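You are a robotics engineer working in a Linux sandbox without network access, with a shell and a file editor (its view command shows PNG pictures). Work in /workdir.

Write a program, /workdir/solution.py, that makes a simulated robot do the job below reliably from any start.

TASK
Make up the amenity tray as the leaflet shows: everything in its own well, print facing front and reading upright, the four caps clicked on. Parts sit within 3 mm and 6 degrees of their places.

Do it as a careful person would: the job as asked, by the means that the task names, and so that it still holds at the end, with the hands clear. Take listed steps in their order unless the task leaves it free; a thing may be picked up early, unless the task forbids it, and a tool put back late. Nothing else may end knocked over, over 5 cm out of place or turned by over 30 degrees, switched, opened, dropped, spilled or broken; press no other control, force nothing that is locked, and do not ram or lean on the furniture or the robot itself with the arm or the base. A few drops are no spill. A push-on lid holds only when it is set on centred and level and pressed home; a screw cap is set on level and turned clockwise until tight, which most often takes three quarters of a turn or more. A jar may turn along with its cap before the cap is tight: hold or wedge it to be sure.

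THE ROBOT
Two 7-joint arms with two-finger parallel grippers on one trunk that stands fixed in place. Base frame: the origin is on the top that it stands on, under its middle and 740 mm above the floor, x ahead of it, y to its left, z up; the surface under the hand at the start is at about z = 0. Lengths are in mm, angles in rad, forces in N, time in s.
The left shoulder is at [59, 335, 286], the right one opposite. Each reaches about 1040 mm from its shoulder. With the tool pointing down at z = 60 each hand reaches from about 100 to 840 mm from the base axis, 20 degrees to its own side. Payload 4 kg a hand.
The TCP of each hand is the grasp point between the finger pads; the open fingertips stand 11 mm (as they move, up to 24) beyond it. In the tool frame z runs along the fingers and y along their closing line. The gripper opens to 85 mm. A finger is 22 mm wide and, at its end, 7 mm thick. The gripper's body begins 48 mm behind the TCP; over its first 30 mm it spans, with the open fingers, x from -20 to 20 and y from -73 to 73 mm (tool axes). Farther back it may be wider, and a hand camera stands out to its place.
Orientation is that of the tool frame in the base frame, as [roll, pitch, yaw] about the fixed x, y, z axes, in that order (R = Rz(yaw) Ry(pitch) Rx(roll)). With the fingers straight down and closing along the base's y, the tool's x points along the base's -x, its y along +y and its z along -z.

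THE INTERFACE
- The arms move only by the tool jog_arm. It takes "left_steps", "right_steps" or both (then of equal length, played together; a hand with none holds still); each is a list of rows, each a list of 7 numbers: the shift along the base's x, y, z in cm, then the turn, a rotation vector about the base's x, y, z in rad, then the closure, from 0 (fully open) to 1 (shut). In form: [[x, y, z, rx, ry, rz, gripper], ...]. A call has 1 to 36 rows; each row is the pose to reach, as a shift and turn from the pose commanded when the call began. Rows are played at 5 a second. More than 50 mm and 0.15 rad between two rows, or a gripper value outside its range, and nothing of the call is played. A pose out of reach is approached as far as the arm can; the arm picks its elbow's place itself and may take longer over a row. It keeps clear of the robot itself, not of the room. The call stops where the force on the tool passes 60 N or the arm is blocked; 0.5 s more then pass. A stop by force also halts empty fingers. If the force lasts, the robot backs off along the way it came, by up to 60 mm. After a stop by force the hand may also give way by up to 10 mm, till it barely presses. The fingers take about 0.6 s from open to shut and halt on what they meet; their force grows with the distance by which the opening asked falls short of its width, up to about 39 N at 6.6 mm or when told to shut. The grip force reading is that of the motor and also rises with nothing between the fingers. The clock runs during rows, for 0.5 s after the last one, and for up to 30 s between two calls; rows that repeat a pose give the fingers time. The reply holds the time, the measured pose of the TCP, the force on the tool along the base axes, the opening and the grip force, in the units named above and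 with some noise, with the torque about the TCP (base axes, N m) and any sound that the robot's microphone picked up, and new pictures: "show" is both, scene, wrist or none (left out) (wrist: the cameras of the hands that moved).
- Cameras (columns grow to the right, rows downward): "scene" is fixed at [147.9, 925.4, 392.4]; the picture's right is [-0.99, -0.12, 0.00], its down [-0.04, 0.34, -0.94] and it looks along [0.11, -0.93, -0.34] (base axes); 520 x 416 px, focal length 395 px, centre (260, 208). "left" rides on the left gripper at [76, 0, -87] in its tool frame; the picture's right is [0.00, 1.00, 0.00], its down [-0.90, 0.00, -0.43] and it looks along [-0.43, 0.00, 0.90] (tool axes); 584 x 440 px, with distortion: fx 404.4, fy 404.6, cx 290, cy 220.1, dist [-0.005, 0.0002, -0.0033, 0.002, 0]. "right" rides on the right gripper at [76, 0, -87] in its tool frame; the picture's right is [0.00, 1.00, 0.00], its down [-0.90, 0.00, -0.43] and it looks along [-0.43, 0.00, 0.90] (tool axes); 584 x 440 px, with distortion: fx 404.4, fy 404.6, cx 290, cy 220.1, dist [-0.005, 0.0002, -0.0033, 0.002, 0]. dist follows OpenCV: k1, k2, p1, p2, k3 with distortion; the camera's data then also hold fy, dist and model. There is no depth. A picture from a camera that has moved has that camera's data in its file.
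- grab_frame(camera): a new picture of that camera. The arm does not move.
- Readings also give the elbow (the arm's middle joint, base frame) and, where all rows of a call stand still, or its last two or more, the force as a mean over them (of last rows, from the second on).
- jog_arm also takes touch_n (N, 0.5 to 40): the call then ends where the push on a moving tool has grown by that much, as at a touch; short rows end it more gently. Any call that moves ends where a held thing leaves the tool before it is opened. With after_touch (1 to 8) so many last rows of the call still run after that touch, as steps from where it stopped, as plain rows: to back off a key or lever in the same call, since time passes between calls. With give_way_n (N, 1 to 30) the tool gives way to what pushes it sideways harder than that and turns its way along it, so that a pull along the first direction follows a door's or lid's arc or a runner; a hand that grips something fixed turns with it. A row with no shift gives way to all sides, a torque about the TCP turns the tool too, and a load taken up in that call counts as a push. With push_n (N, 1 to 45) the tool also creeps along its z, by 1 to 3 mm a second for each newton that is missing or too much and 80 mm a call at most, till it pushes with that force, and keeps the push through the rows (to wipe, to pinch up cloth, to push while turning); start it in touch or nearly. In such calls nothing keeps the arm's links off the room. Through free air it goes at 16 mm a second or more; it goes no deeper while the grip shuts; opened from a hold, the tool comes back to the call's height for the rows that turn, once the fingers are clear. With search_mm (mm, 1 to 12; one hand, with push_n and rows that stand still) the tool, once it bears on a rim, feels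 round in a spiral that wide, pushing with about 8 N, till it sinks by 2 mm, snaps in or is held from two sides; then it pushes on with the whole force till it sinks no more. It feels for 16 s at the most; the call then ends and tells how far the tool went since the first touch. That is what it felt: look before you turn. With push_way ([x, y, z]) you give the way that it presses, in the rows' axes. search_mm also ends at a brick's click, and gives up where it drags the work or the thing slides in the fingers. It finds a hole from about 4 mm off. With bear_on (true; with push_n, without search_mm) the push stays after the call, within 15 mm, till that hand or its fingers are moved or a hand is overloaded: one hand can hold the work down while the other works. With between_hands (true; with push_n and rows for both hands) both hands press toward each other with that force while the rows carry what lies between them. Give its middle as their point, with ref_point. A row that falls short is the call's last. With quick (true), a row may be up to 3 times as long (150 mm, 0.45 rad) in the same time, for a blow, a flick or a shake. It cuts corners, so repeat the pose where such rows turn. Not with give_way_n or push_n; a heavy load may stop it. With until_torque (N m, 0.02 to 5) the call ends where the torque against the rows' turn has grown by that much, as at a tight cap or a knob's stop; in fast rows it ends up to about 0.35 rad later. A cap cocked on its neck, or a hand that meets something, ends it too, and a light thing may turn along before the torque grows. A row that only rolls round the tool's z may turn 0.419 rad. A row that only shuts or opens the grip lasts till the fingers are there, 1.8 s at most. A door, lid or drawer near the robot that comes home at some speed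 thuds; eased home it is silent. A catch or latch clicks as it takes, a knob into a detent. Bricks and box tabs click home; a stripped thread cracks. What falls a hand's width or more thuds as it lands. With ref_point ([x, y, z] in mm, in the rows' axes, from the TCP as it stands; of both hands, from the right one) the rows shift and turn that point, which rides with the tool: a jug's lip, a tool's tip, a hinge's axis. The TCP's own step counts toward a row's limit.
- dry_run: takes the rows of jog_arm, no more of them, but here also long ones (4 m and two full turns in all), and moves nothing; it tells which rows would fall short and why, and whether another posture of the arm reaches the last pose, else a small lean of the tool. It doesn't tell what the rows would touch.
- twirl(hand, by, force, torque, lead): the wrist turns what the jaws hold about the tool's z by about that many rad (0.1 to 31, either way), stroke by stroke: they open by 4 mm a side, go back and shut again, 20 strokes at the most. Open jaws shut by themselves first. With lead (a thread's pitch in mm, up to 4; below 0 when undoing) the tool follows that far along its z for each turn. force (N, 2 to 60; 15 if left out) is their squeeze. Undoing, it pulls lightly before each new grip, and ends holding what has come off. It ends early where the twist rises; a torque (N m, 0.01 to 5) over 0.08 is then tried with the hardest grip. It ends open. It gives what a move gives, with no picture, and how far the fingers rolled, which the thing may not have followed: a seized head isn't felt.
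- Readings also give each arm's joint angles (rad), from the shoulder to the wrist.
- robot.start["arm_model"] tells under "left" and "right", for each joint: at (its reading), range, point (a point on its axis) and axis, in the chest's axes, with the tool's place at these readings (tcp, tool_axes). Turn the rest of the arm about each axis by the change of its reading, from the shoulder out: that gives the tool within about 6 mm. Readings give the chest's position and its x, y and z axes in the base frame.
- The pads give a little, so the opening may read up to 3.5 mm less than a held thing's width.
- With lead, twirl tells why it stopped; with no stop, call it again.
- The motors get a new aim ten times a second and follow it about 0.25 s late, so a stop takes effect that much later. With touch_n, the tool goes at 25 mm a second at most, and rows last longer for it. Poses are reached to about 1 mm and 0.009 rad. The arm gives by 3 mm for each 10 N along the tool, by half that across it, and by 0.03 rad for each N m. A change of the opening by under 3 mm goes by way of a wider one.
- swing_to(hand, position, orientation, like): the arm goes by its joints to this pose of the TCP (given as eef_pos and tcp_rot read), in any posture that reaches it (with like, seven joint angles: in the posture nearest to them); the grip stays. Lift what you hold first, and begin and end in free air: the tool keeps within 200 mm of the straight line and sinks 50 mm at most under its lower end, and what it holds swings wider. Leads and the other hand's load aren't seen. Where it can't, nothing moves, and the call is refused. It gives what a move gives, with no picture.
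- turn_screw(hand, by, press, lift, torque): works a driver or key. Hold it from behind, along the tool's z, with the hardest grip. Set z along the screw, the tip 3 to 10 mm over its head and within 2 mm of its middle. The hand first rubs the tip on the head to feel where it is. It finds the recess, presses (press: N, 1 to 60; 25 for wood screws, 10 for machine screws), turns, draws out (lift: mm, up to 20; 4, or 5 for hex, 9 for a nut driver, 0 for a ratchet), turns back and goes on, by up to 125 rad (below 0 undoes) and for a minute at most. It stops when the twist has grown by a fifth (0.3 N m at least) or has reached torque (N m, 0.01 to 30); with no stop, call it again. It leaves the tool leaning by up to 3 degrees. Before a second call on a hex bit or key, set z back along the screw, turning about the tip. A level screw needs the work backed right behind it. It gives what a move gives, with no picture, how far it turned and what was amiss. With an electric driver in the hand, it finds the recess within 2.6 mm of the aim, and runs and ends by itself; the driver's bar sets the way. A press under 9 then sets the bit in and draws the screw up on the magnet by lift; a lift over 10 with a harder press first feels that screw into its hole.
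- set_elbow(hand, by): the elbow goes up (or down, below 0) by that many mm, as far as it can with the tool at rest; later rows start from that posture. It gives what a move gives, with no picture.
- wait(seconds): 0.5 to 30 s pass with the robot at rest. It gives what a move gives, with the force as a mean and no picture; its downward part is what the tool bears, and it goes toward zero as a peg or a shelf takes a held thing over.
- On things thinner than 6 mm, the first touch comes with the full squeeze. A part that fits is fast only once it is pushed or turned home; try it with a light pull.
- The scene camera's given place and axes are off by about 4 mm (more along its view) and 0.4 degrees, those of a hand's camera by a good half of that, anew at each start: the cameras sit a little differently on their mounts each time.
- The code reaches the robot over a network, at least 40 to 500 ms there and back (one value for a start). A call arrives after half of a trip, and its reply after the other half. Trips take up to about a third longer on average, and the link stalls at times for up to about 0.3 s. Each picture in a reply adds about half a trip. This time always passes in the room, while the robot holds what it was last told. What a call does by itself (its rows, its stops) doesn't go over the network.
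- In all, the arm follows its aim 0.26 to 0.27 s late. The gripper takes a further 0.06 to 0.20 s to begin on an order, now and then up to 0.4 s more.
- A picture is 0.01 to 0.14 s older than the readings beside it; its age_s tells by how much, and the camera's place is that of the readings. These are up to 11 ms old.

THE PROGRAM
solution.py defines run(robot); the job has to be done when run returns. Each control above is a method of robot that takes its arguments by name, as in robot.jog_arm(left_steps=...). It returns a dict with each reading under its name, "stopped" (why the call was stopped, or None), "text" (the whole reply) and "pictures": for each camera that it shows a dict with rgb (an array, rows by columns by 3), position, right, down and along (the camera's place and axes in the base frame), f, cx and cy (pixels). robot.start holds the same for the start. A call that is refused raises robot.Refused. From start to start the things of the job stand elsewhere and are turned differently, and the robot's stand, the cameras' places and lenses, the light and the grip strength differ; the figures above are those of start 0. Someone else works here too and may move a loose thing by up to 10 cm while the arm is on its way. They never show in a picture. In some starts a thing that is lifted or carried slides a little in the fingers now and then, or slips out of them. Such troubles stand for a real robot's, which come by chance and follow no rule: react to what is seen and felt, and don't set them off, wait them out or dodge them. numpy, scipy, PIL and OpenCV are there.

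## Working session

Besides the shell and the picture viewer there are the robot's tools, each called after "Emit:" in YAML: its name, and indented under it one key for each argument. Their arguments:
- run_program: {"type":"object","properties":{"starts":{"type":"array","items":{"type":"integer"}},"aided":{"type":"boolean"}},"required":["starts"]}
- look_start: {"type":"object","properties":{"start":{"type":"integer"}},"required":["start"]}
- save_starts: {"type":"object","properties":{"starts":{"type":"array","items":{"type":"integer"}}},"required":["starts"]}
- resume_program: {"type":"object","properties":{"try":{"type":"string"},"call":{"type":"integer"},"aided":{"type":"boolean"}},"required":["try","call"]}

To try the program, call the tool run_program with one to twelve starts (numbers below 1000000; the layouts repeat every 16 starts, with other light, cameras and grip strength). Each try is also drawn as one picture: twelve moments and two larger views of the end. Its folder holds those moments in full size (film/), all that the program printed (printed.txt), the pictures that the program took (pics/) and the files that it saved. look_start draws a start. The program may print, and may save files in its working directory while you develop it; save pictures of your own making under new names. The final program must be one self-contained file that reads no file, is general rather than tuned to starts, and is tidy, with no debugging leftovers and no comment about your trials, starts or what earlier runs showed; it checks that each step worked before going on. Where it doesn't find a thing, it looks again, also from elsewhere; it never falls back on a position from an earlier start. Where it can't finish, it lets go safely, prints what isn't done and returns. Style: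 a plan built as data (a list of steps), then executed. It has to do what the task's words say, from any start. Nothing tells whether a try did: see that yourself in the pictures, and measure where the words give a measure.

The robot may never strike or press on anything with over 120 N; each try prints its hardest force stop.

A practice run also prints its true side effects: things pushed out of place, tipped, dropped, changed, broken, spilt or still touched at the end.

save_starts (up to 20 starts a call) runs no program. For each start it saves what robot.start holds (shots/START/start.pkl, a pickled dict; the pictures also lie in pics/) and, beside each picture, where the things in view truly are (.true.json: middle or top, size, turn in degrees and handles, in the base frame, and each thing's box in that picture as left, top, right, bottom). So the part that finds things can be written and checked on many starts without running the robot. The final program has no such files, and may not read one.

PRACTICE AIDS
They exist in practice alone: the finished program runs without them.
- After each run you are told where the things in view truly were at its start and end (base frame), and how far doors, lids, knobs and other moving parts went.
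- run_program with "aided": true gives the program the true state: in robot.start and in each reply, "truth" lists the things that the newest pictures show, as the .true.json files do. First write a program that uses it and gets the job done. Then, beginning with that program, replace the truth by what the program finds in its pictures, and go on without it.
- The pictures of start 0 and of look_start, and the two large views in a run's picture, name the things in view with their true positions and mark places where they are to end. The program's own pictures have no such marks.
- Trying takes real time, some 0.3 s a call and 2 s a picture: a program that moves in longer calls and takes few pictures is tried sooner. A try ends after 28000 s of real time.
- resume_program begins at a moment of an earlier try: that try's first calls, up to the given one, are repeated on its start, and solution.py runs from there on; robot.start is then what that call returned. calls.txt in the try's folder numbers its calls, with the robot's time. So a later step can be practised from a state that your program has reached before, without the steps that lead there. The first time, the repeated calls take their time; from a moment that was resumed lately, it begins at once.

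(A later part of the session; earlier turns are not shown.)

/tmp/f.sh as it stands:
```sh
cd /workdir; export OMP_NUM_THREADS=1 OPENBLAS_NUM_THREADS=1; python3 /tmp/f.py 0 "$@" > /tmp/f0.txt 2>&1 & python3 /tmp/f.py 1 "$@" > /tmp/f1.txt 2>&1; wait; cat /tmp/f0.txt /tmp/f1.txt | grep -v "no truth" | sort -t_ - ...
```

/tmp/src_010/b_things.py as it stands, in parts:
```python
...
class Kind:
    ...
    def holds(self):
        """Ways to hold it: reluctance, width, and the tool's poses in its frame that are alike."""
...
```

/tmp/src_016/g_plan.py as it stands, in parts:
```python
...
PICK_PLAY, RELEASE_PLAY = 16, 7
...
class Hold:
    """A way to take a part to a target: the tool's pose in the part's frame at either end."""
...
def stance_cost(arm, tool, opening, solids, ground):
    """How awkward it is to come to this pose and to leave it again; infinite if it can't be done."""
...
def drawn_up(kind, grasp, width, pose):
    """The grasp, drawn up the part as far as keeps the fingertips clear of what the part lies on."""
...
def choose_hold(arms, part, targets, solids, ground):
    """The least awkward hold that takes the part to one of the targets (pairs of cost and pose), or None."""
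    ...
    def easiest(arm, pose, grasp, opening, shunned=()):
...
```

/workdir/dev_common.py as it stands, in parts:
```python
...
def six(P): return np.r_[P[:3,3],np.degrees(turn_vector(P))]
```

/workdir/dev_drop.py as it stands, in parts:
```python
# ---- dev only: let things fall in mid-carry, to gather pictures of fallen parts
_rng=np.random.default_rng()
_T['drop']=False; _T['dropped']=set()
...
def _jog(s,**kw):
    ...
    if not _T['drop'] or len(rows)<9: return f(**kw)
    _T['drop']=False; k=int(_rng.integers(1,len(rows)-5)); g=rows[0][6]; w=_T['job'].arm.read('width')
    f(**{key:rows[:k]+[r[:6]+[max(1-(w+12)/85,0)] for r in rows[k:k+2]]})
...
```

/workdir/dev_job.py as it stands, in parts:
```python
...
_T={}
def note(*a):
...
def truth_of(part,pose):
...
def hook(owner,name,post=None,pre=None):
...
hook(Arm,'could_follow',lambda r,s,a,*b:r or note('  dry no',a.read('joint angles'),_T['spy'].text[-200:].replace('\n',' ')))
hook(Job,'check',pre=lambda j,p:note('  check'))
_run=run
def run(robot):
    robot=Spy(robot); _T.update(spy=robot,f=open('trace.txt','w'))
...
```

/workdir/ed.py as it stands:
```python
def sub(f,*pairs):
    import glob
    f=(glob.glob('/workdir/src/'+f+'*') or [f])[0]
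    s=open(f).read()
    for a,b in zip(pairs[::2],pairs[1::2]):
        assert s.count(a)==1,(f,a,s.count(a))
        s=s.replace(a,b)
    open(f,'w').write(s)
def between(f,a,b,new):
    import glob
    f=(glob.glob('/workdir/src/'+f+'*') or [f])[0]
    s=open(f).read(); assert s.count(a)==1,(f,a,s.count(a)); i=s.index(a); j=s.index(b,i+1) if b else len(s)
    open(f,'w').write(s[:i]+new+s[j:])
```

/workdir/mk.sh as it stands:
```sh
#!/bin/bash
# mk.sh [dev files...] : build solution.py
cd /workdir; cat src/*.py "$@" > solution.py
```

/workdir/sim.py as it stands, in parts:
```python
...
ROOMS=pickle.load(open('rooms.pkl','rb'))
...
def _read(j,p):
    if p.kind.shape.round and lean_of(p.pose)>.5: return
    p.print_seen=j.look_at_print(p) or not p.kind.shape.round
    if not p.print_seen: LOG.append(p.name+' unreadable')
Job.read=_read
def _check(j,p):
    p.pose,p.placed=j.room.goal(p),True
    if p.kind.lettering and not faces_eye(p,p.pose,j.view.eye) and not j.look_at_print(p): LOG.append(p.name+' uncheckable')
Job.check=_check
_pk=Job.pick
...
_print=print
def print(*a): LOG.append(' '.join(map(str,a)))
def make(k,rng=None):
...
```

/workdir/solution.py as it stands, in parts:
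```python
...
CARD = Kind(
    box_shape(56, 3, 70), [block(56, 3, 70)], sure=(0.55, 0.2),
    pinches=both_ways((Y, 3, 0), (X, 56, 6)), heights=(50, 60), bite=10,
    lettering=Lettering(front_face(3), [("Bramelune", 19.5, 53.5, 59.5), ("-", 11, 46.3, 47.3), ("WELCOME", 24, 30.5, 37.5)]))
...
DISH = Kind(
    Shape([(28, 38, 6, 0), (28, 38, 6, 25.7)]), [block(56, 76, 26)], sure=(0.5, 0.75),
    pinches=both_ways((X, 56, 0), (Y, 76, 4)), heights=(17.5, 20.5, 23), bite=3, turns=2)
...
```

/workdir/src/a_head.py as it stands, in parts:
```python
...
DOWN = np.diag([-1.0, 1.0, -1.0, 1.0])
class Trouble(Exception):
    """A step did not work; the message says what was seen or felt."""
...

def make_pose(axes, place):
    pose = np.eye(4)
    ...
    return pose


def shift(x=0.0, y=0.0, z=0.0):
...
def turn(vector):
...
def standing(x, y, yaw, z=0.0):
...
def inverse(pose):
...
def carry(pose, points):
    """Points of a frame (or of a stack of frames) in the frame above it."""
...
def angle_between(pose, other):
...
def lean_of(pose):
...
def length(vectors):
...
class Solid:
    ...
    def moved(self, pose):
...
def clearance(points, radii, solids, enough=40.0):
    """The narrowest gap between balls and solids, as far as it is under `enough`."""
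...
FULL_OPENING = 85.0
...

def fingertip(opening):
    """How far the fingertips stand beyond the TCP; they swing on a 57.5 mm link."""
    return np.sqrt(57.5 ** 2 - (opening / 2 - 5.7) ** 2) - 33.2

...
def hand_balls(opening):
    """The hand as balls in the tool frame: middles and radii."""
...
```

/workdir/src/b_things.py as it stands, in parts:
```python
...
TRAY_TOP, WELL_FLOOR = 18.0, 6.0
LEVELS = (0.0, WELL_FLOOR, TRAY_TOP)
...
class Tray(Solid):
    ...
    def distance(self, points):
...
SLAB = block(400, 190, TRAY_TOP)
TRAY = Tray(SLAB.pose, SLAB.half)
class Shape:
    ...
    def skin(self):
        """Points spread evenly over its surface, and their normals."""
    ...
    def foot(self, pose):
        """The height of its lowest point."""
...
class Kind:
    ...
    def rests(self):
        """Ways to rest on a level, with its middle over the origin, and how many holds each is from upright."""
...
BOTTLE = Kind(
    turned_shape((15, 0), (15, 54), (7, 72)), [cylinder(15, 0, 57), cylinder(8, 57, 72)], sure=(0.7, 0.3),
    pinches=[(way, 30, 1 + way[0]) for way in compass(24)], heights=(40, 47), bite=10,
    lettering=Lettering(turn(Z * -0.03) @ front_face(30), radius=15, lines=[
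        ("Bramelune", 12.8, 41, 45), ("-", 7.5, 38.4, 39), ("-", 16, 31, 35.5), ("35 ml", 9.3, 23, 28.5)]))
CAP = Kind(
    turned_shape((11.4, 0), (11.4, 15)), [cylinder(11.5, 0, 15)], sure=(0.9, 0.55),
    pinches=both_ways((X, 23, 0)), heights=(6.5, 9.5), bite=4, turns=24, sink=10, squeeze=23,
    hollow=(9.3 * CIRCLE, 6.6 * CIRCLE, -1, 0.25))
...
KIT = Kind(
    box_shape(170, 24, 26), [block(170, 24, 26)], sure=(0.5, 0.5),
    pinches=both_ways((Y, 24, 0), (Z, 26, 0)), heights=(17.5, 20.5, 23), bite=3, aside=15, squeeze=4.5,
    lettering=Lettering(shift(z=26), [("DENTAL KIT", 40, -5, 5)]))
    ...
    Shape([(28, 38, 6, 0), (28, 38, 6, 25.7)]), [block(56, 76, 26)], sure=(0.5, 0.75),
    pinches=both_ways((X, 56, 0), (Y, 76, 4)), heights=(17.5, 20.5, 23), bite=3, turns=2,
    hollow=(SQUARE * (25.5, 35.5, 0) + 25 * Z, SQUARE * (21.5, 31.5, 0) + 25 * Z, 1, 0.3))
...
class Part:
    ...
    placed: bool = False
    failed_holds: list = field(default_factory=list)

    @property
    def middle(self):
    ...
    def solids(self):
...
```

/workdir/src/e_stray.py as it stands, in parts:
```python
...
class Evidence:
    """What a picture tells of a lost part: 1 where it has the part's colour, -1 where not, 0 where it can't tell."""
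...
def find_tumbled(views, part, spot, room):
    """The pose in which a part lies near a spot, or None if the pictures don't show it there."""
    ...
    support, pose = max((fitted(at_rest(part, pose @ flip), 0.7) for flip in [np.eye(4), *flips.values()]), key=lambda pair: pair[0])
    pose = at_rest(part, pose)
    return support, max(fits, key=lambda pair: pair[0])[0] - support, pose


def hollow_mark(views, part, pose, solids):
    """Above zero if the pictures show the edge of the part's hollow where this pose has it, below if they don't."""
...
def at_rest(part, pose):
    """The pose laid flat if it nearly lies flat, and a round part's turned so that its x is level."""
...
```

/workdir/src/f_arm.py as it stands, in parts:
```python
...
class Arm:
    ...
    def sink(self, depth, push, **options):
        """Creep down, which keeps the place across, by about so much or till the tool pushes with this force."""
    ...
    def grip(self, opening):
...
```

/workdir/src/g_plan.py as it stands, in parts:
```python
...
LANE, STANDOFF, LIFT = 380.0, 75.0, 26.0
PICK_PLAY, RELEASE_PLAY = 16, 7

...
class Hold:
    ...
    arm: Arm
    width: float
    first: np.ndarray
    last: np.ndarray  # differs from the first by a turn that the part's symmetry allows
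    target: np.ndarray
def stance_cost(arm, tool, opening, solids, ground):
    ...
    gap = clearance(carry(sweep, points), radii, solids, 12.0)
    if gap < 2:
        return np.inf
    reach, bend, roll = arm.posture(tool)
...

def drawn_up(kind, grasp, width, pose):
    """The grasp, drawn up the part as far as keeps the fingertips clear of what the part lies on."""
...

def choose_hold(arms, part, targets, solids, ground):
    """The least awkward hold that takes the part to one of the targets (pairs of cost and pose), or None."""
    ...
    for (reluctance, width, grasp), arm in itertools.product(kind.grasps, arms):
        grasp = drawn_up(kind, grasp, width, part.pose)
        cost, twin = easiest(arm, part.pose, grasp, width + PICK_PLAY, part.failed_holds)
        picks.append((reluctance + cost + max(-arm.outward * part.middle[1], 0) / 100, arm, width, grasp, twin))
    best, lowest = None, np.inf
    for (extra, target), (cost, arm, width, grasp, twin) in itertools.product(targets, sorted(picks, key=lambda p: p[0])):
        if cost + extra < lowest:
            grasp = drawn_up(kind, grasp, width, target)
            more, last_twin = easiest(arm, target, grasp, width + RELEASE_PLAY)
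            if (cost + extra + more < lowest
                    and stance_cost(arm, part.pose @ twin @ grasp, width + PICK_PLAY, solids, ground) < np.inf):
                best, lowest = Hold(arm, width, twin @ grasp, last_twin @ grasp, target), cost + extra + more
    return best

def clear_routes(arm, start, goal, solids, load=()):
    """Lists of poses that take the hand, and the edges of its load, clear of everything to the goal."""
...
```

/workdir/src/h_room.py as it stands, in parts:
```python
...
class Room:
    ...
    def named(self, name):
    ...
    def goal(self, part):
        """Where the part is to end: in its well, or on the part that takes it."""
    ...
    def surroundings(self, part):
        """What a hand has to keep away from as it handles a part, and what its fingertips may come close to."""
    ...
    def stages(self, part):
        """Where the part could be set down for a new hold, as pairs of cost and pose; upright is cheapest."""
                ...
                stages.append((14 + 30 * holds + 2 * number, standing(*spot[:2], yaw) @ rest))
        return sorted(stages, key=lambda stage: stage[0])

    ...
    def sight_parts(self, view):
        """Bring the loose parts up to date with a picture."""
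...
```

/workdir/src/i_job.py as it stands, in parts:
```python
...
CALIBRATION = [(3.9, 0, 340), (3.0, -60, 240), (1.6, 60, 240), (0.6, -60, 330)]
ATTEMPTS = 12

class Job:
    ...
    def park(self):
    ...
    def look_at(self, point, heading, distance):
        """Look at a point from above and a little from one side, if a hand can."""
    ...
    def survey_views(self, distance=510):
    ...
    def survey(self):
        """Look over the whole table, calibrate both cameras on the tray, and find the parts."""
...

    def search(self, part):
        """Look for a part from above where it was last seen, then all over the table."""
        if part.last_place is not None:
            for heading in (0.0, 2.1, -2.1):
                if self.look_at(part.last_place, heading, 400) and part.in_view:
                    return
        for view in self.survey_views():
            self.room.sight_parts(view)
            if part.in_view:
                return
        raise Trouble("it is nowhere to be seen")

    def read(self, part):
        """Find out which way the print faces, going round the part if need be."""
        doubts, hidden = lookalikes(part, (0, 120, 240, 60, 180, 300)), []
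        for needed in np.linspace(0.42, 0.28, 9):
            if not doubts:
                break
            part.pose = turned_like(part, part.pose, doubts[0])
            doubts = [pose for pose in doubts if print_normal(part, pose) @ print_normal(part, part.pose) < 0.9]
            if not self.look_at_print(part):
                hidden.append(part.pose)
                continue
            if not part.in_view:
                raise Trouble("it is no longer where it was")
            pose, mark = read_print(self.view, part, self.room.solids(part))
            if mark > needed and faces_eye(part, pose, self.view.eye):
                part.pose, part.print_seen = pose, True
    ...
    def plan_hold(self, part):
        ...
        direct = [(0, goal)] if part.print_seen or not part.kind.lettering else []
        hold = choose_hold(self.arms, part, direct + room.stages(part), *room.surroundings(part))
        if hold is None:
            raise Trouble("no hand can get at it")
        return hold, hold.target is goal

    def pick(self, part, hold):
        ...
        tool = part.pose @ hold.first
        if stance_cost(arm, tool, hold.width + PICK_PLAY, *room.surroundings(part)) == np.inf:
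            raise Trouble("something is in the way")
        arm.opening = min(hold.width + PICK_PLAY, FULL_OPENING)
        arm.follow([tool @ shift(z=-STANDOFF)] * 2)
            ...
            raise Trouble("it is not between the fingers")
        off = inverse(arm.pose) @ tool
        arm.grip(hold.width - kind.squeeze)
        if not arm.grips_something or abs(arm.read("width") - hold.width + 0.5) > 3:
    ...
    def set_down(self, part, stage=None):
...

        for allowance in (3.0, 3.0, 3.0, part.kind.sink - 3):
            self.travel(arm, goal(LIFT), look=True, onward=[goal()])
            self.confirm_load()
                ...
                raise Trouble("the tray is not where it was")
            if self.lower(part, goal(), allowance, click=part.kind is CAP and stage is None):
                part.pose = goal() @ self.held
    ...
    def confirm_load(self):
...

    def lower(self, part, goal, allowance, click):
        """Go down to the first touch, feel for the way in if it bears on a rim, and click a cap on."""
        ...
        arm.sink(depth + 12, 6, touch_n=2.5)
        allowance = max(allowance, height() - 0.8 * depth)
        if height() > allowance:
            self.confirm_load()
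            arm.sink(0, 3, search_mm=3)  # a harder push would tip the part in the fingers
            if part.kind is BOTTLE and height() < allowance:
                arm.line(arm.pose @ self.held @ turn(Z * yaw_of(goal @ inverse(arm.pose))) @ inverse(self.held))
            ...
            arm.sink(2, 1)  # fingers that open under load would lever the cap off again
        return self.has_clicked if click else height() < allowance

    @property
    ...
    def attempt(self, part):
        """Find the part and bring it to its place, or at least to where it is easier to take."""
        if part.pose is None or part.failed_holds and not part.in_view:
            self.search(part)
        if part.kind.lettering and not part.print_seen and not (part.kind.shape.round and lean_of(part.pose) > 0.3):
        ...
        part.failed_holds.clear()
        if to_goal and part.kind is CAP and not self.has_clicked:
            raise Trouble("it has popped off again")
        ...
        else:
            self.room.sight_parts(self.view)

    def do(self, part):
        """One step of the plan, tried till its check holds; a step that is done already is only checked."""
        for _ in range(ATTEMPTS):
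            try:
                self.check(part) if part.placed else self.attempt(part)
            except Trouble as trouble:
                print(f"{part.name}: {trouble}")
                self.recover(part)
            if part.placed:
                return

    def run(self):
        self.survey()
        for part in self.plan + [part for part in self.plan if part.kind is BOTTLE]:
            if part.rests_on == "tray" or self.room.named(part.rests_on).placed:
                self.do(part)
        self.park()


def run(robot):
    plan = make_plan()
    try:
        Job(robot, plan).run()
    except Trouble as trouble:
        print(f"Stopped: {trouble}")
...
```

```bash
cd /workdir && sed -i 's/print_seen/oriented/g' src/*.py sim.py && cat > /tmp/e.py <<'EOF'
import sys; sys.path.insert(0,'/workdir')
from ed import *
sub('e_stray','''    pose = at_rest(part, pose)
    return support, max(fits, key=lambda pair: pair[0])[0] - support, pose
''','''    if part.kind.hollow:
        upended = pose @ shift(*shape.middle) @ turn(X * np.pi) @ shift(*-shape.middle)
        pose = max((pose, upended), key=lambda twin: hollow_mark(views, part, twin, solids) + 0.1 * twin[2, 2])
    return at_rest(part, pose) if support > max(part.kind.sure[0] - 0.1, 0.62) else None
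''')
sub('b_','''    oriented: bool = False
''','''    oriented: bool = False  # it is known which way up and which way round it is
''','heights=(17.5, 20.5, 23), bite=3, aside','heights=(17.5,), bite=3, aside','heights=(17.5, 20.5, 23), bite=3, turns','heights=(17.5,), bite=3, turns')
sub('a_','''

def fingertip(''','''PAD = np.array(list(itertools.product(range(-10, 11), [0], np.arange(-25.4, -1))))  # from the middle of its tip


def fingertip(''')
between('g_','def drawn_up','def choose_hold','''def drawn_up(kind, grasp, width, pose, ground, play):
    """The grasp, drawn up the part as far as keeps the fingertips clear of what the part lies on or in."""
    def tips(tool, opening):
        points, radii = hand_balls(opening)
        return carry(pose @ tool, points[radii == 0])

    def above(level):
        up = pose[2, :3] - grasp[:3, 1] * (pose[2, :3] @ grasp[:3, 1])
        return shift(*up * max(level + 1.3 - tips(grasp, width)[:, 2].min(), 0) / max(up @ up, 0.1)) @ grasp

    low, high = above(kind.shape.foot(pose)), above(TRAY_TOP)
    is_caught = clearance(np.vstack([tips(low, width), tips(low, width + play)]), 0, ground, 2.0) < 1.2
    return high if is_caught and clearance(carry(high, PAD + (0, width / 2, fingertip(width))), 0, kind.solids) < 0.03 else low


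''')
sub('g_','def choose_hold(arms, part, targets, solids, ground):','def choose_hold(arms, part, targets, play, solids, ground):',
'''        grasp = drawn_up(kind, grasp, width, part.pose)
        cost, twin = easiest(arm, part.pose, grasp, width + PICK_PLAY, part.failed_holds)
        picks.append((reluctance + cost + max(-arm.outward * part.middle[1], 0) / 100, arm, width, grasp, twin))
''','''        if (part.pose @ grasp)[2, 2] < 0:
            grasp = drawn_up(kind, grasp, width, part.pose, ground, play)
            cost, twin = easiest(arm, part.pose, grasp, width + play, part.failed_holds)
            picks.append((reluctance + cost + max(-arm.outward * part.middle[1], 0) / 100, arm, width, grasp, twin))
''','''        if cost + extra < lowest:
            grasp = drawn_up(kind, grasp, width, target)
''','''        if cost + extra < lowest and (target @ grasp)[2, 2] < 0:
            grasp = drawn_up(kind, grasp, width, target, ground, RELEASE_PLAY)
''','width + PICK_PLAY, solids','width + play, solids','Hold(arm, width, twin','Hold(arm, width, min(width + play, FULL_OPENING), twin','''    width: float
''','''    width: float
    opening: float
''','PICK_PLAY, RELEASE_PLAY = 16, 7','PICK_PLAYS, RELEASE_PLAY = (16, 6), 7  # how much wider than a part the fingers open')
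sub('i_','''        hold = choose_hold(self.arms, part, direct + room.stages(part), *room.surroundings(part))
        if hold is None:
            raise Trouble("no hand can get at it")
        return hold, hold.target is goal
''','''        for play in PICK_PLAYS:
            hold = choose_hold(self.arms, part, direct + room.stages(part), play, *room.surroundings(part))
            if hold:
                return hold, hold.target is goal
        part.pose = None
        raise OutOfReach("no hand can get at it")
''','hold.width + PICK_PLAY, *room','hold.opening, *room','min(hold.width + PICK_PLAY, FULL_OPENING)','hold.opening',
'''        off = inverse(arm.pose) @ tool
''','''        pads = carry(tool, PAD + Z * fingertip(hold.width))
        if carry(part.pose, kind.shape.vertices)[:, 2].max() - pads[:, 2].min() < 2.5:  # little of it stands out
            arm.grip(hold.width + 5)
            arm.sink(4, 3, touch_n=2)
        off = inverse(arm.pose) @ tool
''','''        for allowance in (3.0, 3.0, 3.0, part.kind.sink - 3):
''','''        for tries in range(4):
''','goal(), allowance, click=','goal(), tries, click=','goal, allowance, click):','goal, tries, click):',
'''        allowance = max(allowance, height() - 0.8 * depth)
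        if height() > allowance:
            self.confirm_load()
            arm.sink(0, 3, search_mm=3)  # a harder push would tip the part in the fingers
''','''        allowance = max((0.3 if tries < 2 else 0.7) * depth, height() - 0.8 * depth)  # it may have slid unseen
        if height() > 0.25 * depth:
            self.confirm_load()
            arm.sink(0, 3, search_mm=3 + tries)  # a harder push would tip the part in the fingers
''','''        return self.has_clicked if click else height() < allowance
''','''        return self.has_clicked if click and tries < 3 else height() < allowance
''','''        if to_goal and part.kind is CAP and not self.has_clicked:''','''        if "pop" in self.arm.heard and part.kind is CAP and not self.has_clicked:''',
'''        if part.pose is None or part.failed_holds and not part.in_view:
''','''        if part.pose is None or part.failed_holds and not part.in_view or part.has_fallen and not part.oriented:
''','''        else:
            self.room.sight_parts(self.view)
''','''        else:
            part.oriented = part.oriented and not part.kind.hollow
            self.room.sight_parts(self.view)
''')
between('i_','    def search(self, part):','    def read(self','''    def search(self, part):
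        """Look for a part from above where it was last seen, then all over the table; it may have fallen over."""
        room, tried, last = self.room, [], part.last_place
        near_by = (self.view for heading in HEADINGS if last is not None and self.look_at(last, heading, 400))
        for view in itertools.chain(near_by, self.survey_views()):
            room.sight_parts(view)
            if part.in_view and not part.has_fallen:
                return
            spots = [] if last is None else sorted(Evidence(view, part, room).spots(part), key=lambda spot: length(spot - last))
            for spot in ([part.middle] if part.in_view else []) + spots[:3]:
                if all(length(spot - other) > 35 for other in tried):
                    tried.append(spot)
                    if self.inspect(part, spot):
                        return
        if not self.inspect(part, carry(room.goal(part), part.kind.shape.middle)):
            raise OutOfReach("it is nowhere to be seen")

    def inspect(self, part, spot):
        """Look at a spot from three sides. Tells whether the part is there, in whatever attitude."""
        views = [self.view for heading in HEADINGS if self.look_at(spot, heading, 290)]
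        pose = find_tumbled(views, part, spot, self.room) if len(views) > 1 else None
        if pose is not None:
            part.pose, part.has_fallen, part.in_view = pose, True, True
            part.last_place, part.oriented = part.middle, not part.kind.lettering
        return pose is not None

''')
between('i_','    def do(self, part):','def run(robot)','''    def do(self, part):
        """One step of the plan, tried till its check holds; a step that is done already is only checked."""
        patience = PATIENCE
        while patience > 0:
            patience -= 1
            try:
                self.check(part) if part.placed else self.attempt(part)
            except Trouble as trouble:
                print(f"{part.name}: {trouble}")
                patience -= 5 * isinstance(trouble, OutOfReach)
                self.recover(part)
            if part.placed:
                return

    def run(self):
        """Go through the plan twice: to do each step, and to see that it still holds."""
        self.survey()
        for part in self.plan * 2:
            if part.rests_on == "tray" or self.room.named(part.rests_on).placed:
                self.do(part)
        self.park()


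''')
sub('i_','ATTEMPTS = 12','HEADINGS = (0.0, 2.1, -2.1)\nPATIENCE = 16  # attempts at one step')
sub('a_','''def make_pose''','''class OutOfReach(Trouble):
    """A part can't be found, or can't be got at."""


def make_pose''')
sub('sim.py',"Job.read=_read","Job.read=_read\ndef _search(j,p):\n    if p.pose is None: raise RuntimeError('lost')\n    p.oriented=not p.kind.lettering\nJob.search=_search")
sub('dev_job.py',"hook(Job,'check'","hook(G,'find_tumbled',lambda r,s,vs,p,spot,room:note('  tumbled',len(vs),spot.round(),'sup',_T['sup'],r is not None and (six(r).round(),round(p.kind.shape.foot(r),1)),truth_of(p,r if r is not None else shift(*spot))))\nhook(Job,'check'")
EOF
python3 /tmp/e.py; cat > simdrop.py <<'EOF'
"""planning-only: parts lying about at random"""
exec(open('sim.py').read())
rng=np.random.default_rng(int(sys.argv[1])); stat=collections.defaultdict(list); T=time.time()
while time.time()-T<int(sys.argv[2]):
    k=rng.choice(list(ROOMS)); j=make(k); r=j.room; LOG=[]; LEAN=[]; n=rng.choice([1,3,4,6,8,8,9,10,11,12,13,14,15,16] if not sys.argv[3:] else list(map(int,sys.argv[3:]))); p=j.plan[n]
    for q in j.plan[:n]: q.pose,q.placed=r.goal(q),True
    a,b=p.middle,r.goal(p)[:3,3]
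    for i in range(500):
        c=a+(b-a)*rng.random()+rng.normal(size=3)*30; ri=rng.integers(6); rest=p.kind.rests[ri][1]
        if np.abs(rest[:2,:3]@p.kind.shape.size).min()<10 or rest[2,3]>80 and p.kind is KIT or ri==5 and p.kind is BOTTLE: continue
        P=standing(c[0],c[1],rng.uniform(-4,4))@rest; pts=np.vstack([p.kind.shape.points,p.kind.shape.skin[0]])
        lv=next((l for l in LEVELS if clearance(carry(shift(z=l+.1)@P,pts),0,r.solids(p))>0),None)
        if lv is not None and (lv==0 or SLAB.moved(r.tray).distance(c*(1,1,0)+Z)<0): break
    p.pose=at_rest(p,shift(z=lv)@P); p.has_fallen=True; p.last_place=p.middle; P0=p.pose
    try: j.do(p)
    except (Trouble,RuntimeError) as e: LOG.append('FAIL')
    stat[p.name.split()[0 if p.kind is CAP else -1] if p.kind is not BOTTLE else 'bottle'].append(len(LEAN) if p.placed else 'X')
    if not p.placed or len(LEAN)>3: _print(k,p.name,'rest',ri,'lv',lv,'tray',six(inverse(r.tray)@P0@shift(*p.kind.shape.middle))[:2].round(),P0[:2,3].round(),[l[-70:] for l in list(dict.fromkeys(LOG))[-3:] if l!='FAIL'],flush=True)
_print({k:''.join(map(str,v)) for k,v in stat.items()})
EOF
export OMP_NUM_THREADS=1 OPENBLAS_NUM_THREADS=1; python3 simdrop.py 1 400 > /tmp/s1.txt 2>&1 & python3 simdrop.py 2 400 > /tmp/s2.txt 2>&1; wait; cat /tmp/s1.txt /tmp/s2.txt | sed 's/  */ /g' | cut -c1-330
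```

```text
1 right glass rest 5 lv 0.0 tray [298. 217.] [ 521. -367.] ['right glass: no hand can get at it']
26 yellow soap rest 2 lv 18.0 tray [ 98. -10.] [ 266. -374.] ['yellow soap: no hand can get at it']
15 cap of the shampoo rest 2 lv 0.0 tray [-337. 96.] [361. 127.] ['cap of the shampoo: no hand can get at it']
13 cap of the shampoo rest 2 lv 0.0 tray [-213. 16.] [334. 273.] ['cap of the shampoo: no hand can get at it']
14 cap of the bath gel rest 1 lv 18.0 tray [-103. 24.] [369. 14.] ['cap of the bath gel: no hand can get at it']
7 welcome card rest 2 lv 18.0 tray [78. 75.] [ 432. -168.] [' -1. 0.] -> stage [ 412. -744.] up [ 0. -1. 0.] right leans 0 0 (0s)', ' -1. 0.] -> stage [ 412. -744.] up [ 0. -1. 0.] right leans 0 0 (0s)']
2 cotton pads box rest 5 lv 18.0 tray [197. -63.] [ 257. -297.] ['. 0. -1.] -> stage [ 476. -456.] up [1. 0. 0.] right leans 70 19 (0s)', 'p [1. 0. 0.] -> stage [ 476. -456.] up [1. 0. 0.] right leans 0 0 (0s)']
1 cap of the shampoo rest 0 lv 18.0 tray [-135. 83.] [444. 79.] ['cap of the shampoo: no hand can get at it']
8 cap of the bath gel rest 1 lv 0.0 tray [-276. -116.] [232. 198.] ['cap of the bath gel: no hand can get at it']
26 welcome card rest 2 lv 0.0 tray [ 11. 154.] [ 410. -348.] ['0. -1. 0.] -> stage [220. 88.] up [ 0. -1. 0.] right leans 0 0 (0s)', '0. -1. 0.] -> stage [220. 88.] up [ 0. -1. 0.] right leans 0 0 (0s)']
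11 cap of the bath gel rest 4 lv 0.0 tray [-218. -1.] [249. 64.] ['cap of the bath gel: no hand can get at it']
14 conditioner rest 3 lv 18.0 tray [-175. 93.] [422. 134.] ['conditioner: no hand can get at it']
1 right glass rest 5 lv 0.0 tray [296. 232.] [ 535. -368.] ['right glass: no hand can get at it']
2 right glass rest 1 lv 18.0 tray [157. 19.] [ 361. -294.] ['right glass: no hand can get at it']
5 shower cap box rest 3 lv 0.0 tray [ 295. -152.] [ 171. -374.] ['shower cap box: no hand can get at it']
26 shower cap box rest 2 lv 18.0 tray [181. -10.] [ 228. -438.] ['shower cap box: no hand can get at it']
12 blue dental kit rest 1 lv 0.0 tray [-384. 255.] [595. 523.] ['up [1. 0. 0.] -> stage [284. 696.] up [1. 0. 0.] left leans 39 40 (0s)', 'up [1. 0. 0.] -> stage [284. 696.] up [1. 0. 0.] left leans 40 40 (0s)', '[ 1. -0. 0.] -> stage [284. 696.] up [1. 0. 0.] left leans 40 40 (0s)']
0 body lotion rest 1 lv 18.0 tray [-34. 56.] [430. 8.] ['body lotion: no hand can get at it']
12 blue dental kit rest 1 lv 18.0 tray [-136. 10.] [371. 263.] ['blue dental kit: no hand can get at it']
13 cap of the shampoo rest 4 lv 0.0 tray [-216. 43.] [366. 274.] ['cap of the shampoo: no hand can get at it']
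10 cotton pads box rest 5 lv 0.0 tray [121. 253.] [ 513. -475.] ['cotton pads box: no hand can get at it']
5 white dental kit rest 2 lv 0.0 tray [-274. 66.] [389. 235.] ['. -1. 0.] -> stage [476. 376.] up [-1. 0. 0.] left leans 40 50 (0s)', '. 0. 0.] -> stage [476. 440.] up [-1. 0. 0.] left leans 40 40 (0s)', '. -0. 0.] -> stage [476. 440.] up [-1. 0. 0.] left leans 40 40 (0s)']
13 welcome card rest 1 lv 18.0 tray [22. 61.] [415. 21.] ['welcome card: no hand can get at it']
11 welcome card rest 2 lv 18.0 tray [27. 69.] [ 307. -153.] [' -1. 0.] -> stage [ 188. -744.] up [ 0. -1. 0.] right leans 0 0 (0s)', ' -1. 0.] -> stage [ 188. -744.] up [ 0. -1. 0.] right leans 0 0 (0s)']
1 shower cap box rest 5 lv 0.0 tray [222. 100.] [ 414. -277.] ['shower cap box: no hand can get at it']
11 right glass rest 4 lv 0.0 tray [405. -1.] [ 208. -569.] ['right glass: no hand can get at it']
10 body lotion rest 2 lv 0.0 tray [-298. -183.] [182. 75.] ['body lotion: no hand can get at it']
10 welcome card rest 1 lv 18.0 tray [22. 67.] [ 326. -340.] ['welcome card: no hand can get at it']
26 welcome card rest 2 lv 18.0 tray [26. 65.] [ 321. -322.] [' -1. 0.] -> stage [220. 88.] up [ 0. -1. 0.] right leans 10 10 (0s)', '0. -1. 0.] -> stage [220. 88.] up [ 0. -1. 0.] right leans 0 0 (0s)']
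15 cap of the bath gel rest 0 lv 0.0 tray [-212. -22.] [238. 8.] ['cap of the bath gel: no hand can get at it']
11 blue dental kit rest 1 lv 18.0 tray [-186. -29.] [208. 16.] ['p [0. 1. 0.] -> stage [508. 312.] up [1. 0. 0.] right leans 29 60 (0s)', 'up [1. 0. 0.] -> stage [508. 312.] up [1. 0. 0.] left leans 39 39 (0s)', '[ 1. -0. 0.] -> stage [508. 312.] up [1. 0. 0.] left leans 39 39 (0s)']
7 blue dental kit rest 1 lv 18.0 tray [-151. 17.] [385. 32.] ['blue dental kit: no hand can get at it']
14 blue dental kit rest 2 lv 0.0 tray [-365. -35.] [282. 265.] ['[ 0. -1. 0.] -> stage [476. 376.] up [1. 0. 0.] left leans 40 49 (0s)', 'up [1. 0. 0.] -> stage [476. 440.] up [1. 0. 0.] left leans 39 39 (0s)', 'up [1. 0. 0.] -> stage [476. 440.] up [1. 0. 0.] left leans 39 39 (0s)']
13 white dental kit rest 1 lv 18.0 tray [-175. -85.] [242. 218.] ['[0. 1. 0.] -> stage [476. 440.] up [-1. 0. 0.] left leans 50 40 (0s)', '. -0. 0.] -> stage [476. 440.] up [-1. 0. 0.] left leans 40 40 (0s)']
14 cap of the bath gel rest 1 lv 0.0 tray [-277. -26.] [299. 197.] ['cap of the bath gel: no hand can get at it']
4 welcome card rest 1 lv 18.0 tray [62. 86.] [399. -48.] ['p [0. 1. 0.] -> stage [ 444. -264.] up [0. 1. 0.] right leans 0 0 (0s)', 'p [0. 1. 0.] -> stage [ 444. -264.] up [0. 1. 0.] right leans 0 0 (0s)']
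6 soap dish rest 2 lv 18.0 tray [115. -5.] [ 288. -287.] ['soap dish: no hand can get at it']
10 welcome card rest 2 lv 18.0 tray [14. 77.] [ 406. -332.] ['welcome card: no hand can get at it']
{'glass': 'X11211111122211112112XX1121122X1111111111221', 'box': '2312333233113231X1211211XX121321X11311X1132231', 'card': '21223X3X32332X2X3XXX222222X', 'soap': 'X2121221221122122221', 'kit': '33222133212222211XXX11122222XXXX121', 'bottle': '1221221111132X123X2321X232222222', 'cap': '12X212XX211121111X22XX22221121111X21111X11X1
15 white dental kit rest 2 lv 0.0 tray [-277. -166.] [81. 72.] [' -1. 0.] -> stage [188. 152.] up [-1. 0. 0.] right leans 19 70 (0s)', 'white dental kit: the right hand would have no clear way with it']
4 body lotion rest 4 lv 18.0 tray [-98. 11.] [303. 123.] [' 1. 0.] -> stage [ 444. -264.] up [ 0. 0. -1.] right leans 48 49 (1s)', '. 0. -1.] -> stage [ 444. -264.] up [1. 0. 0.] right leans 50 40 (5s)', '. 0. -0.] -> stage [ 444. -264.] up [0. 0. 1.] right leans 40 50 (1s)']
26 blue dental kit rest 1 lv 0.0 tray [-332. 129.] [499. -8.] ['up [0. 1. 0.] -> stage [220. 88.] up [1. 0. 0.] left leans 40 50 (0s)', '[ 1. -0. 0.] -> stage [220. 88.] up [1. 0. 0.] left leans 40 40 (0s)', 'up [1. 0. 0.] -> stage [220. 88.] up [1. 0. 0.] left leans 39 40 (0s)']
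4 blue dental kit rest 0 lv 0.0 tray [-270. 13.] [333. 318.] ['blue dental kit: no hand can get at it']
0 white dental kit rest 2 lv 0.0 tray [-374. -51.] [256. 316.] ['[ 0. -1. 0.] -> stage [476. 440.] up [1. 0. 0.] left leans 40 49 (0s)', 'up [1. 0. 0.] -> stage [476. 440.] up [1. 0. 0.] left leans 39 39 (0s)', '[ 1. -0. 0.] -> stage [476. 440.] up [1. 0. 0.] left leans 39 39 (0s)']
2 cap of the bath gel rest 3 lv 6.0 tray [-134. -13.] [314. 31.] ['cap of the bath gel: no hand can get at it']
13 white dental kit rest 1 lv 18.0 tray [-182. -77.] [236. 247.] ['up [0. 1. 0.] -> stage [476. 440.] up [1. 0. 0.] left leans 40 49 (0s)', 'up [1. 0. 0.] -> stage [476. 440.] up [1. 0. 0.] left leans 40 40 (0s)', '[ 1. -0. 0.] -> stage [476. 440.] up [1. 0. 0.] left leans 40 40 (0s)']
7 cap of the bath gel rest 4 lv 0.0 tray [-213. -33.] [317. 96.] ['cap of the bath gel: no hand can get at it']
3 soap dish rest 4 lv 0.0 tray [-346. 1.] [ 333. -416.] ['soap dish: no hand can get at it']
9 soap dish rest 1 lv 18.0 tray [191. -11.] [ 236. -280.] ['soap dish: no hand can get at it']
11 cotton pads box rest 4 lv 0.0 tray [216. 18.] [ 240. -372.] ['[1. 0. 0.] -> stage [ 444. -520.] up [0. 0. 1.] right leans 70 19 (0s)', 'cotton pads box: the right hand would have no clear way with it']
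13 blue dental kit rest 2 lv 18.0 tray [-142. -33.] [273. 200.] ['[ 0. -1. 0.] -> stage [476. 440.] up [1. 0. 0.] left leans 40 49 (0s)', 'up [1. 0. 0.] -> stage [476. 440.] up [1. 0. 0.] left leans 40 39 (0s)', '[ 1. -0. 0.] -> stage [476. 440.] up [1. 0. 0.] left leans 39 39 (0s)']
10 soap dish rest 3 lv 18.0 tray [168. -44.] [ 227. -443.] [' 0. 0.] -> stage [220. 88.] up [-1. 0. 0.] right leans 19 19 (0s)', '1. 0. 0.] -> stage [220. 88.] up [-1. 0. 0.] right leans 0 0 (0s)']
11 welcome card rest 2 lv 18.0 tray [54. 74.] [ 294. -234.] ['. -1. 0.] -> stage [188. 184.] up [ 0. -1. 0.] left leans 20 19 (0s)', '0. -1. -0.] -> stage [188. 184.] up [ 0. -1. 0.] right leans 0 0 (0s)', '0. -1. 0.] -> stage [188. 184.] up [ 0. -1. 0.] right leans 0 0 (0s)']
7 welcome card rest 2 lv 18.0 tray [58. 62.] [ 402. -147.] [' -1. 0.] -> stage [ 412. -744.] up [ 0. -1. 0.] right leans 0 0 (0s)', ' -1. 0.] -> stage [ 412. -744.] up [ 0. -1. 0.] right leans 0 0 (0s)']
0 blue dental kit rest 2 lv 18.0 tray [-131. -61.] [254. 85.] ['[ 0. -1. 0.] -> stage [476. 344.] up [1. 0. 0.] left leans 50 39 (0s)', 'up [1. 0. 0.] -> stage [476. 344.] up [1. 0. 0.] left leans 39 39 (0s)', '[ 1. -0. 0.] -> stage [476. 344.] up [1. 0. 0.] left leans 39 39 (0s)']
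0 welcome card rest 2 lv 18.0 tray [169. 94.] [ 445. -163.] [' -1. 0.] -> stage [ 412. -584.] up [ 0. -1. 0.] right leans 0 0 (0s)', ' -1. 0.] -> stage [ 412. -584.] up [ 0. -1. 0.] right leans 0 0 (0s)']
9 white dental kit rest 1 lv 18.0 tray [-186. 84.] [382. 77.] ['white dental kit: no hand can get at it']
1 body lotion rest 2 lv 0.0 tray [-52. 115.] [472. 28.] ['body lotion: no hand can get at it']
3 blue dental kit rest 1 lv 0.0 tray [ 182. -331.] [549. 194.] ['blue dental kit: no hand can get at it']
14 welcome card rest 1 lv 18.0 tray [33. 59.] [ 442. -129.] ['welcome card: no hand can get at it']
14 welcome card rest 1 lv 18.0 tray [51. 91.] [ 462. -157.] ['p [0. 1. 0.] -> stage [ 380. -616.] up [0. 1. 0.] right leans 0 0 (0s)', 'p [0. 1. 0.] -> stage [ 380. -616.] up [0. 1. 0.] right leans 0 0 (0s)']
1 welcome card rest 2 lv 18.0 tray [16. 46.] [352. -66.] ['welcome card: no hand can get at it']
10 shower cap box rest 1 lv 0.0 tray [237. 20.] [ 231. -521.] ['shower cap box: no hand can get at it']
8 welcome card rest 1 lv 18.0 tray [19. 63.] [ 404. -132.] ['p [0. 1. 0.] -> stage [ 508. -520.] up [0. 1. 0.] right leans 0 0 (0s)', 'p [0. 1. 0.] -> stage [ 508. -520.] up [0. 1. 0.] right leans 0 0 (0s)']
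12 blue dental kit rest 2 lv 0.0 tray [-399. 168.] [503. 526.] ['. -1. 0.] -> stage [348. 664.] up [-1. 0. 0.] left leans 40 50 (0s)', '. 0. 0.] -> stage [284. 696.] up [-1. 0. 0.] left leans 40 40 (0s)', '. -0. 0.] -> stage [284. 696.] up [-1. 0. 0.] left leans 40 40 (0s)']
6 welcome card rest 2 lv 18.0 tray [76. 88.] [ 398. -270.] ['. -1. 0.] -> stage [ 448. -187.] up [0. 0. 1.] right leans 39 50 (0s)', 'welcome card: the right hand would have no clear way with it', ' -1. 0.] -> stage [ 476. -680.] up [ 0. -1. 0.] right leans 0 0 (0s)']
1 welcome card rest 1 lv 18.0 tray [73. 79.] [ 413. -161.] ['p [0. 1. 0.] -> stage [ 508. -584.] up [0. 1. 0.] right leans 0 0 (0s)', 'p [0. 1. 0.] -> stage [ 508. -584.] up [0. 1. 0.] right leans 0 0 (0s)']
8 soap dish rest 4 lv 18.0 tray [151. -20.] [ 302. -237.] ['soap dish: no hand can get at it']
14 welcome card rest 2 lv 18.0 tray [105. 69.] [ 412. -151.] [' -1. 0.] -> stage [ 380. -616.] up [ 0. -1. 0.] right leans 0 0 (0s)', ' -1. 0.] -> stage [ 380. -616.] up [ 0. -1. 0.] right leans 0 0 (0s)']
{'cap': '1112X111X122111121112111121112111', 'box': '13122X2312212111322113X112223', 'kit': 'X1XXX121X3X131X23X2X132133111331232X21', 'glass': '1211112111122221111221222122', 'bottle': '34212232122121X3222222321212', 'dish': '11XXX22132122121X', 'soap': '1113213232211', 'card': '233232X1X23XX22X33X2232XX3X12X'}
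```

```bash
cd /workdir && cat > /tmp/k.py <<'EOF'
exec(open('sim.py').read())
j=make('13'); r=j.room; p=j.plan[11]; a=j.arms[0]
for q in j.plan[:11]: q.pose,q.placed=r.goal(q),True
p.pose=standing(476,440,0.)@KIT.rests[4][1]
for rel,w,g in KIT.grasps:
    if (p.pose@g)[2,2]<-.2: _print(w,round(np.degrees(lean_of(p.pose@g@DOWN))),round(np.degrees(lean_of(g@DOWN))),end=' | ')
EOF
python3 /tmp/k.py
```

```text
24 70 20 | 24 60 30 | 24 50 40 | 24 40 50 | 24 50 140 | 24 60 150 | 24 70 160 | 24 70 160 | 24 60 150 | 24 50 140 | 24 40 50 | 24 50 40 | 24 60 30 | 24 70 20 | 26 70 90 | 26 60 90 | 26 50 90 | 26 40 90 | 26 40 90 | 26 50 90 | 26 60 90 | 26 70 90 | 26 70 90 | 26 60 90 | 26 50 90 | 26 40 90 | 26 40 90 | 26 50 90 | 26 60 90 | 26 70 90 | 
```

```bash
cd /workdir && cat > /tmp/e.py <<'EOF'
import sys; sys.path.insert(0,'/workdir')
from ed import *
between('g_','def choose_hold','def clear_routes','''def choose_hold(arms, part, targets, play, offsets, solids, ground):
    """The least awkward hold that takes the part to one of the targets (pairs of cost and pose), or None."""
    kind = part.kind

    def easiest(arm, pose, grasp, opening, shunned=()):
        count = kind.turns if abs(pose[2, 2]) > 0.99 else 1
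        twins = [turn(Z * 2 * np.pi * i / count) for i in range(count)]
        costs = [stance_cost(arm, pose @ twin @ grasp, opening, solids, ground) for twin in twins]
        costs = [cost + 0.1 * angle_between(pose @ twin @ grasp, arm.aim)
                 + sum(1 + 8 * np.exp(-(angle_between(twin @ grasp, hold.first) / 0.5) ** 2)
                       for hold in shunned if hold.arm is arm) if cost < np.inf else cost
                 for cost, twin in zip(costs, twins)]
        return min(costs), twins[np.argmin(costs)]

    def picks(pose, grasps, shunned=()):
        for (reluctance, width, grasp), offset in itertools.product(grasps, offsets):
            if (pose @ grasp)[2, 2] < 0 and abs((pose @ grasp)[2, 1]) < 0.6:
                grasp = drawn_up(kind, grasp @ shift(x=offset), width, pose, ground, play)
                for arm in arms:
                    cost, twin = easiest(arm, pose, grasp, width + play, shunned)
                    yield reluctance + abs(offset) / 2 + cost + max(-arm.outward * pose[1, 3], 0) / 100, arm, width, grasp, twin

    best, lowest = None, np.inf
    ways = sorted(picks(part.pose, kind.grasps, part.failed_holds), key=lambda way: way[0])
    from_above = [grasp for grasp in kind.grasps if grasp[2][2, 2] < -0.6]
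    for extra, target in targets:
        if extra < lowest and target[2, 2] < 0.5 and ways and ways[0][0] < np.inf:  # it has to be stood up from there
            extra += min([20, *(way[0] for way in picks(target, from_above))])
        for cost, arm, width, grasp, twin in ways:
            if cost + extra < lowest and (target @ grasp)[2, 2] < 0:
                grasp = drawn_up(kind, grasp, width, target, ground, RELEASE_PLAY)
                more, last_twin = easiest(arm, target, grasp, width + RELEASE_PLAY)
                if (cost + extra + more < lowest
                        and stance_cost(arm, part.pose @ twin @ grasp, width + play, solids, ground) < np.inf):
                    best = Hold(arm, width, min(width + play, FULL_OPENING), twin @ grasp, last_twin @ grasp, target)
                    lowest = cost + extra + more
    return best


''')
sub('g_','PICK_PLAYS, RELEASE_PLAY = (16, 6), 7  # how much wider than a part the fingers open','''RELEASE_PLAY = 7
# How much wider than a part the fingers open, and how far off their middle it may be: with room, and in a tight spot.
PICK_STYLES = [(16, (0,)), (6, (0, 4, -4, 8, -8))]''','    if gap < 2:\n','    if gap < 1.2:\n')
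sub('i_','''        for play in PICK_PLAYS:
            hold = choose_hold(self.arms, part, direct + room.stages(part), play, *room''','''        for style in PICK_STYLES:
            hold = choose_hold(self.arms, part, direct + room.stages(part), *style, *room''','''            part.oriented = part.oriented and not part.kind.hollow
''','''            part.oriented = part.oriented and not part.kind.hollow
            part.stages_used.append(hold.target)
''')
sub('b_','''    failed_holds: list = field(default_factory=list)
''','''    failed_holds: list = field(default_factory=list)
    stages_used: list = field(default_factory=list)
''')
sub('h_','''        return sorted(stages, key=lambda stage: stage[0])''','''        stages = [(cost + sum(15 * (angle_between(pose, used) < 0.9) + 4 * (length((pose - used)[:3, 3]) < 100)
                              for used in part.stages_used), pose) for cost, pose in stages]
        return sorted(stages, key=lambda stage: stage[0])''')
sub('simdrop.py',"if not p.placed or len(LEAN)>3: _print(k,p.name,'rest',ri,'lv',lv,'tray',six(inverse(r.tray)@P0@shift(*p.kind.shape.middle))[:2].round(),P0[:2,3].round(),[l[-70:] for l in list(dict.fromkeys(LOG))[-3:] if l!='FAIL'],flush=True)",
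"""near=min([(clearance(carry(P0,pts),0,s),n) for n,s in [(q.name[:9],q.solids) for q in r.parts if q is not p]+[('robot',r.fixtures[:7]),('leaf',r.fixtures[7:]),('block',r.card_block),('tray',[TRAY.moved(r.tray)]*(lv<9))]])
    if not p.placed or len(LEAN)>3: _print(k,p.name[:9],'r%d lv%d'%(ri,lv),near[1],round(near[0]),len(LEAN),[l[-26:] for l in LOG[-2:] if l!='FAIL' and 'get at' not in l][-1:],end=' | ',flush=True)""")
EOF
python3 /tmp/e.py; export OMP_NUM_THREADS=1 OPENBLAS_NUM_THREADS=1; python3 simdrop.py 1 400 > /tmp/s1.txt 2>&1 & python3 simdrop.py 2 400 > /tmp/s2.txt 2>&1; wait; cat /tmp/s1.txt /tmp/s2.txt | sed 's/  */ /g; s/ \[\]//g'
```

```text
26 yellow so r2 lv18 soap dish 3 0 | 14 cap of th r1 lv18 condition 12 0 | 7 welcome c r2 lv18 block 31 9 [' 1.] left leans 39 50 (0s)'] | 8 cap of th r1 lv0 cap of th 8 0 | 26 welcome c r2 lv0 block 4 4 [' 1.] left leans 59 30 (0s)'] | 7 welcome c r2 lv18 block 26 8 [' 1.] left leans 40 50 (0s)'] | 5 shower ca r3 lv0 cotton pa 2 0 | 26 shower ca r2 lv18 right gla 8 0 | 12 blue dent r1 lv18 shampoo 17 0 | 13 cap of th r4 lv0 tray 3 0 | 10 cotton pa r5 lv0 leaf 5 0 | 13 welcome c r1 lv18 body loti 7 0 | 11 welcome c r2 lv18 body loti 10 9 [' 1.] left leans 59 30 (0s)'] | 1 shower ca r5 lv0 tray 12 0 | 11 right gla r4 lv0 soap dish 5 0 | 10 body loti r2 lv0 cap of th 8 0 | 10 welcome c r1 lv18 body loti 8 0 | {'glass': '211211111122211112112221121122X111', 'box': '231333323311323121211211XX121321X11311X113', 'card': '2122393482332X293X', 'soap': 'X21212212211221', 'kit': '232231322122222113X211122', 'bottle': '1221221111132212322321X', 'cap': '1212122X211121111122X222221121111X21', 'dish': '1222311312221312111'}
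15 white den r2 lv0 robot 33 16 [' have no clear way with it'] | 4 body loti r4 lv18 condition 2 4 ['1.] right leans 40 50 (0s)'] | 4 blue dent r0 lv0 white den 9 0 | 2 cap of th r3 lv6 tray 0 0 | 7 cap of th r4 lv0 tray 0 0 | 3 soap dish r4 lv0 shower ca 0 0 | 9 soap dish r1 lv18 right gla 13 0 | 7 welcome c r2 lv18 body loti 39 9 [' 1.] left leans 39 50 (0s)'] | 9 white den r1 lv18 shampoo 0 0 | 1 body loti r2 lv0 tray 3 0 | 3 blue dent r1 lv0 leaf 11 0 | 1 welcome c r2 lv18 body loti 3 0 | 10 shower ca r1 lv0 tray 10 0 | 8 welcome c r1 lv18 body loti 1 4 ['. 0.] right leans 0 0 (1s)'] | 1 welcome c r1 lv18 block 39 4 ['1.] right leans 49 40 (0s)'] | {'cap': '1111X111X1221111211121111211121', 'box': '1312222312212111313113X1122', 'kit': 'X13X2121223121323X2X1321321113312223', 'glass': '12111121111222211112212221', 'bottle': '34212232122121X3222222321212', 'dish': '11XX22212212212', 'soap': '1113213222211', 'card': '223222319223222233X2232433412'}
```

```bash
cd /workdir && cat > /tmp/e.py <<'EOF'
import sys; sys.path.insert(0,'/workdir')
from ed import *
sub('dev_drop.py',"w=_T['job'].arm.read('width')","w=min(_T['job'].arm.read('width'),73)","_rng=np.random.default_rng()","_rng=np.random.default_rng(); DROP_CHANCE=lambda p: .35 if p.kind in (CARD,DISH) else .12 if p.kind is BOTTLE else .2")
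EOF
python3 /tmp/e.py; ./mk.sh dev_common.py dev_job.py dev_drop.py; python3 -c "import solution"; python3 -m pyflakes solution.py 2>&1 | head -5; OMP_NUM_THREADS=1 python3 sim.py 1 0
```

```text
python3.13: No module named pyflakes
1 0 21s rows 1613 leans 00000011000111011 {}
```

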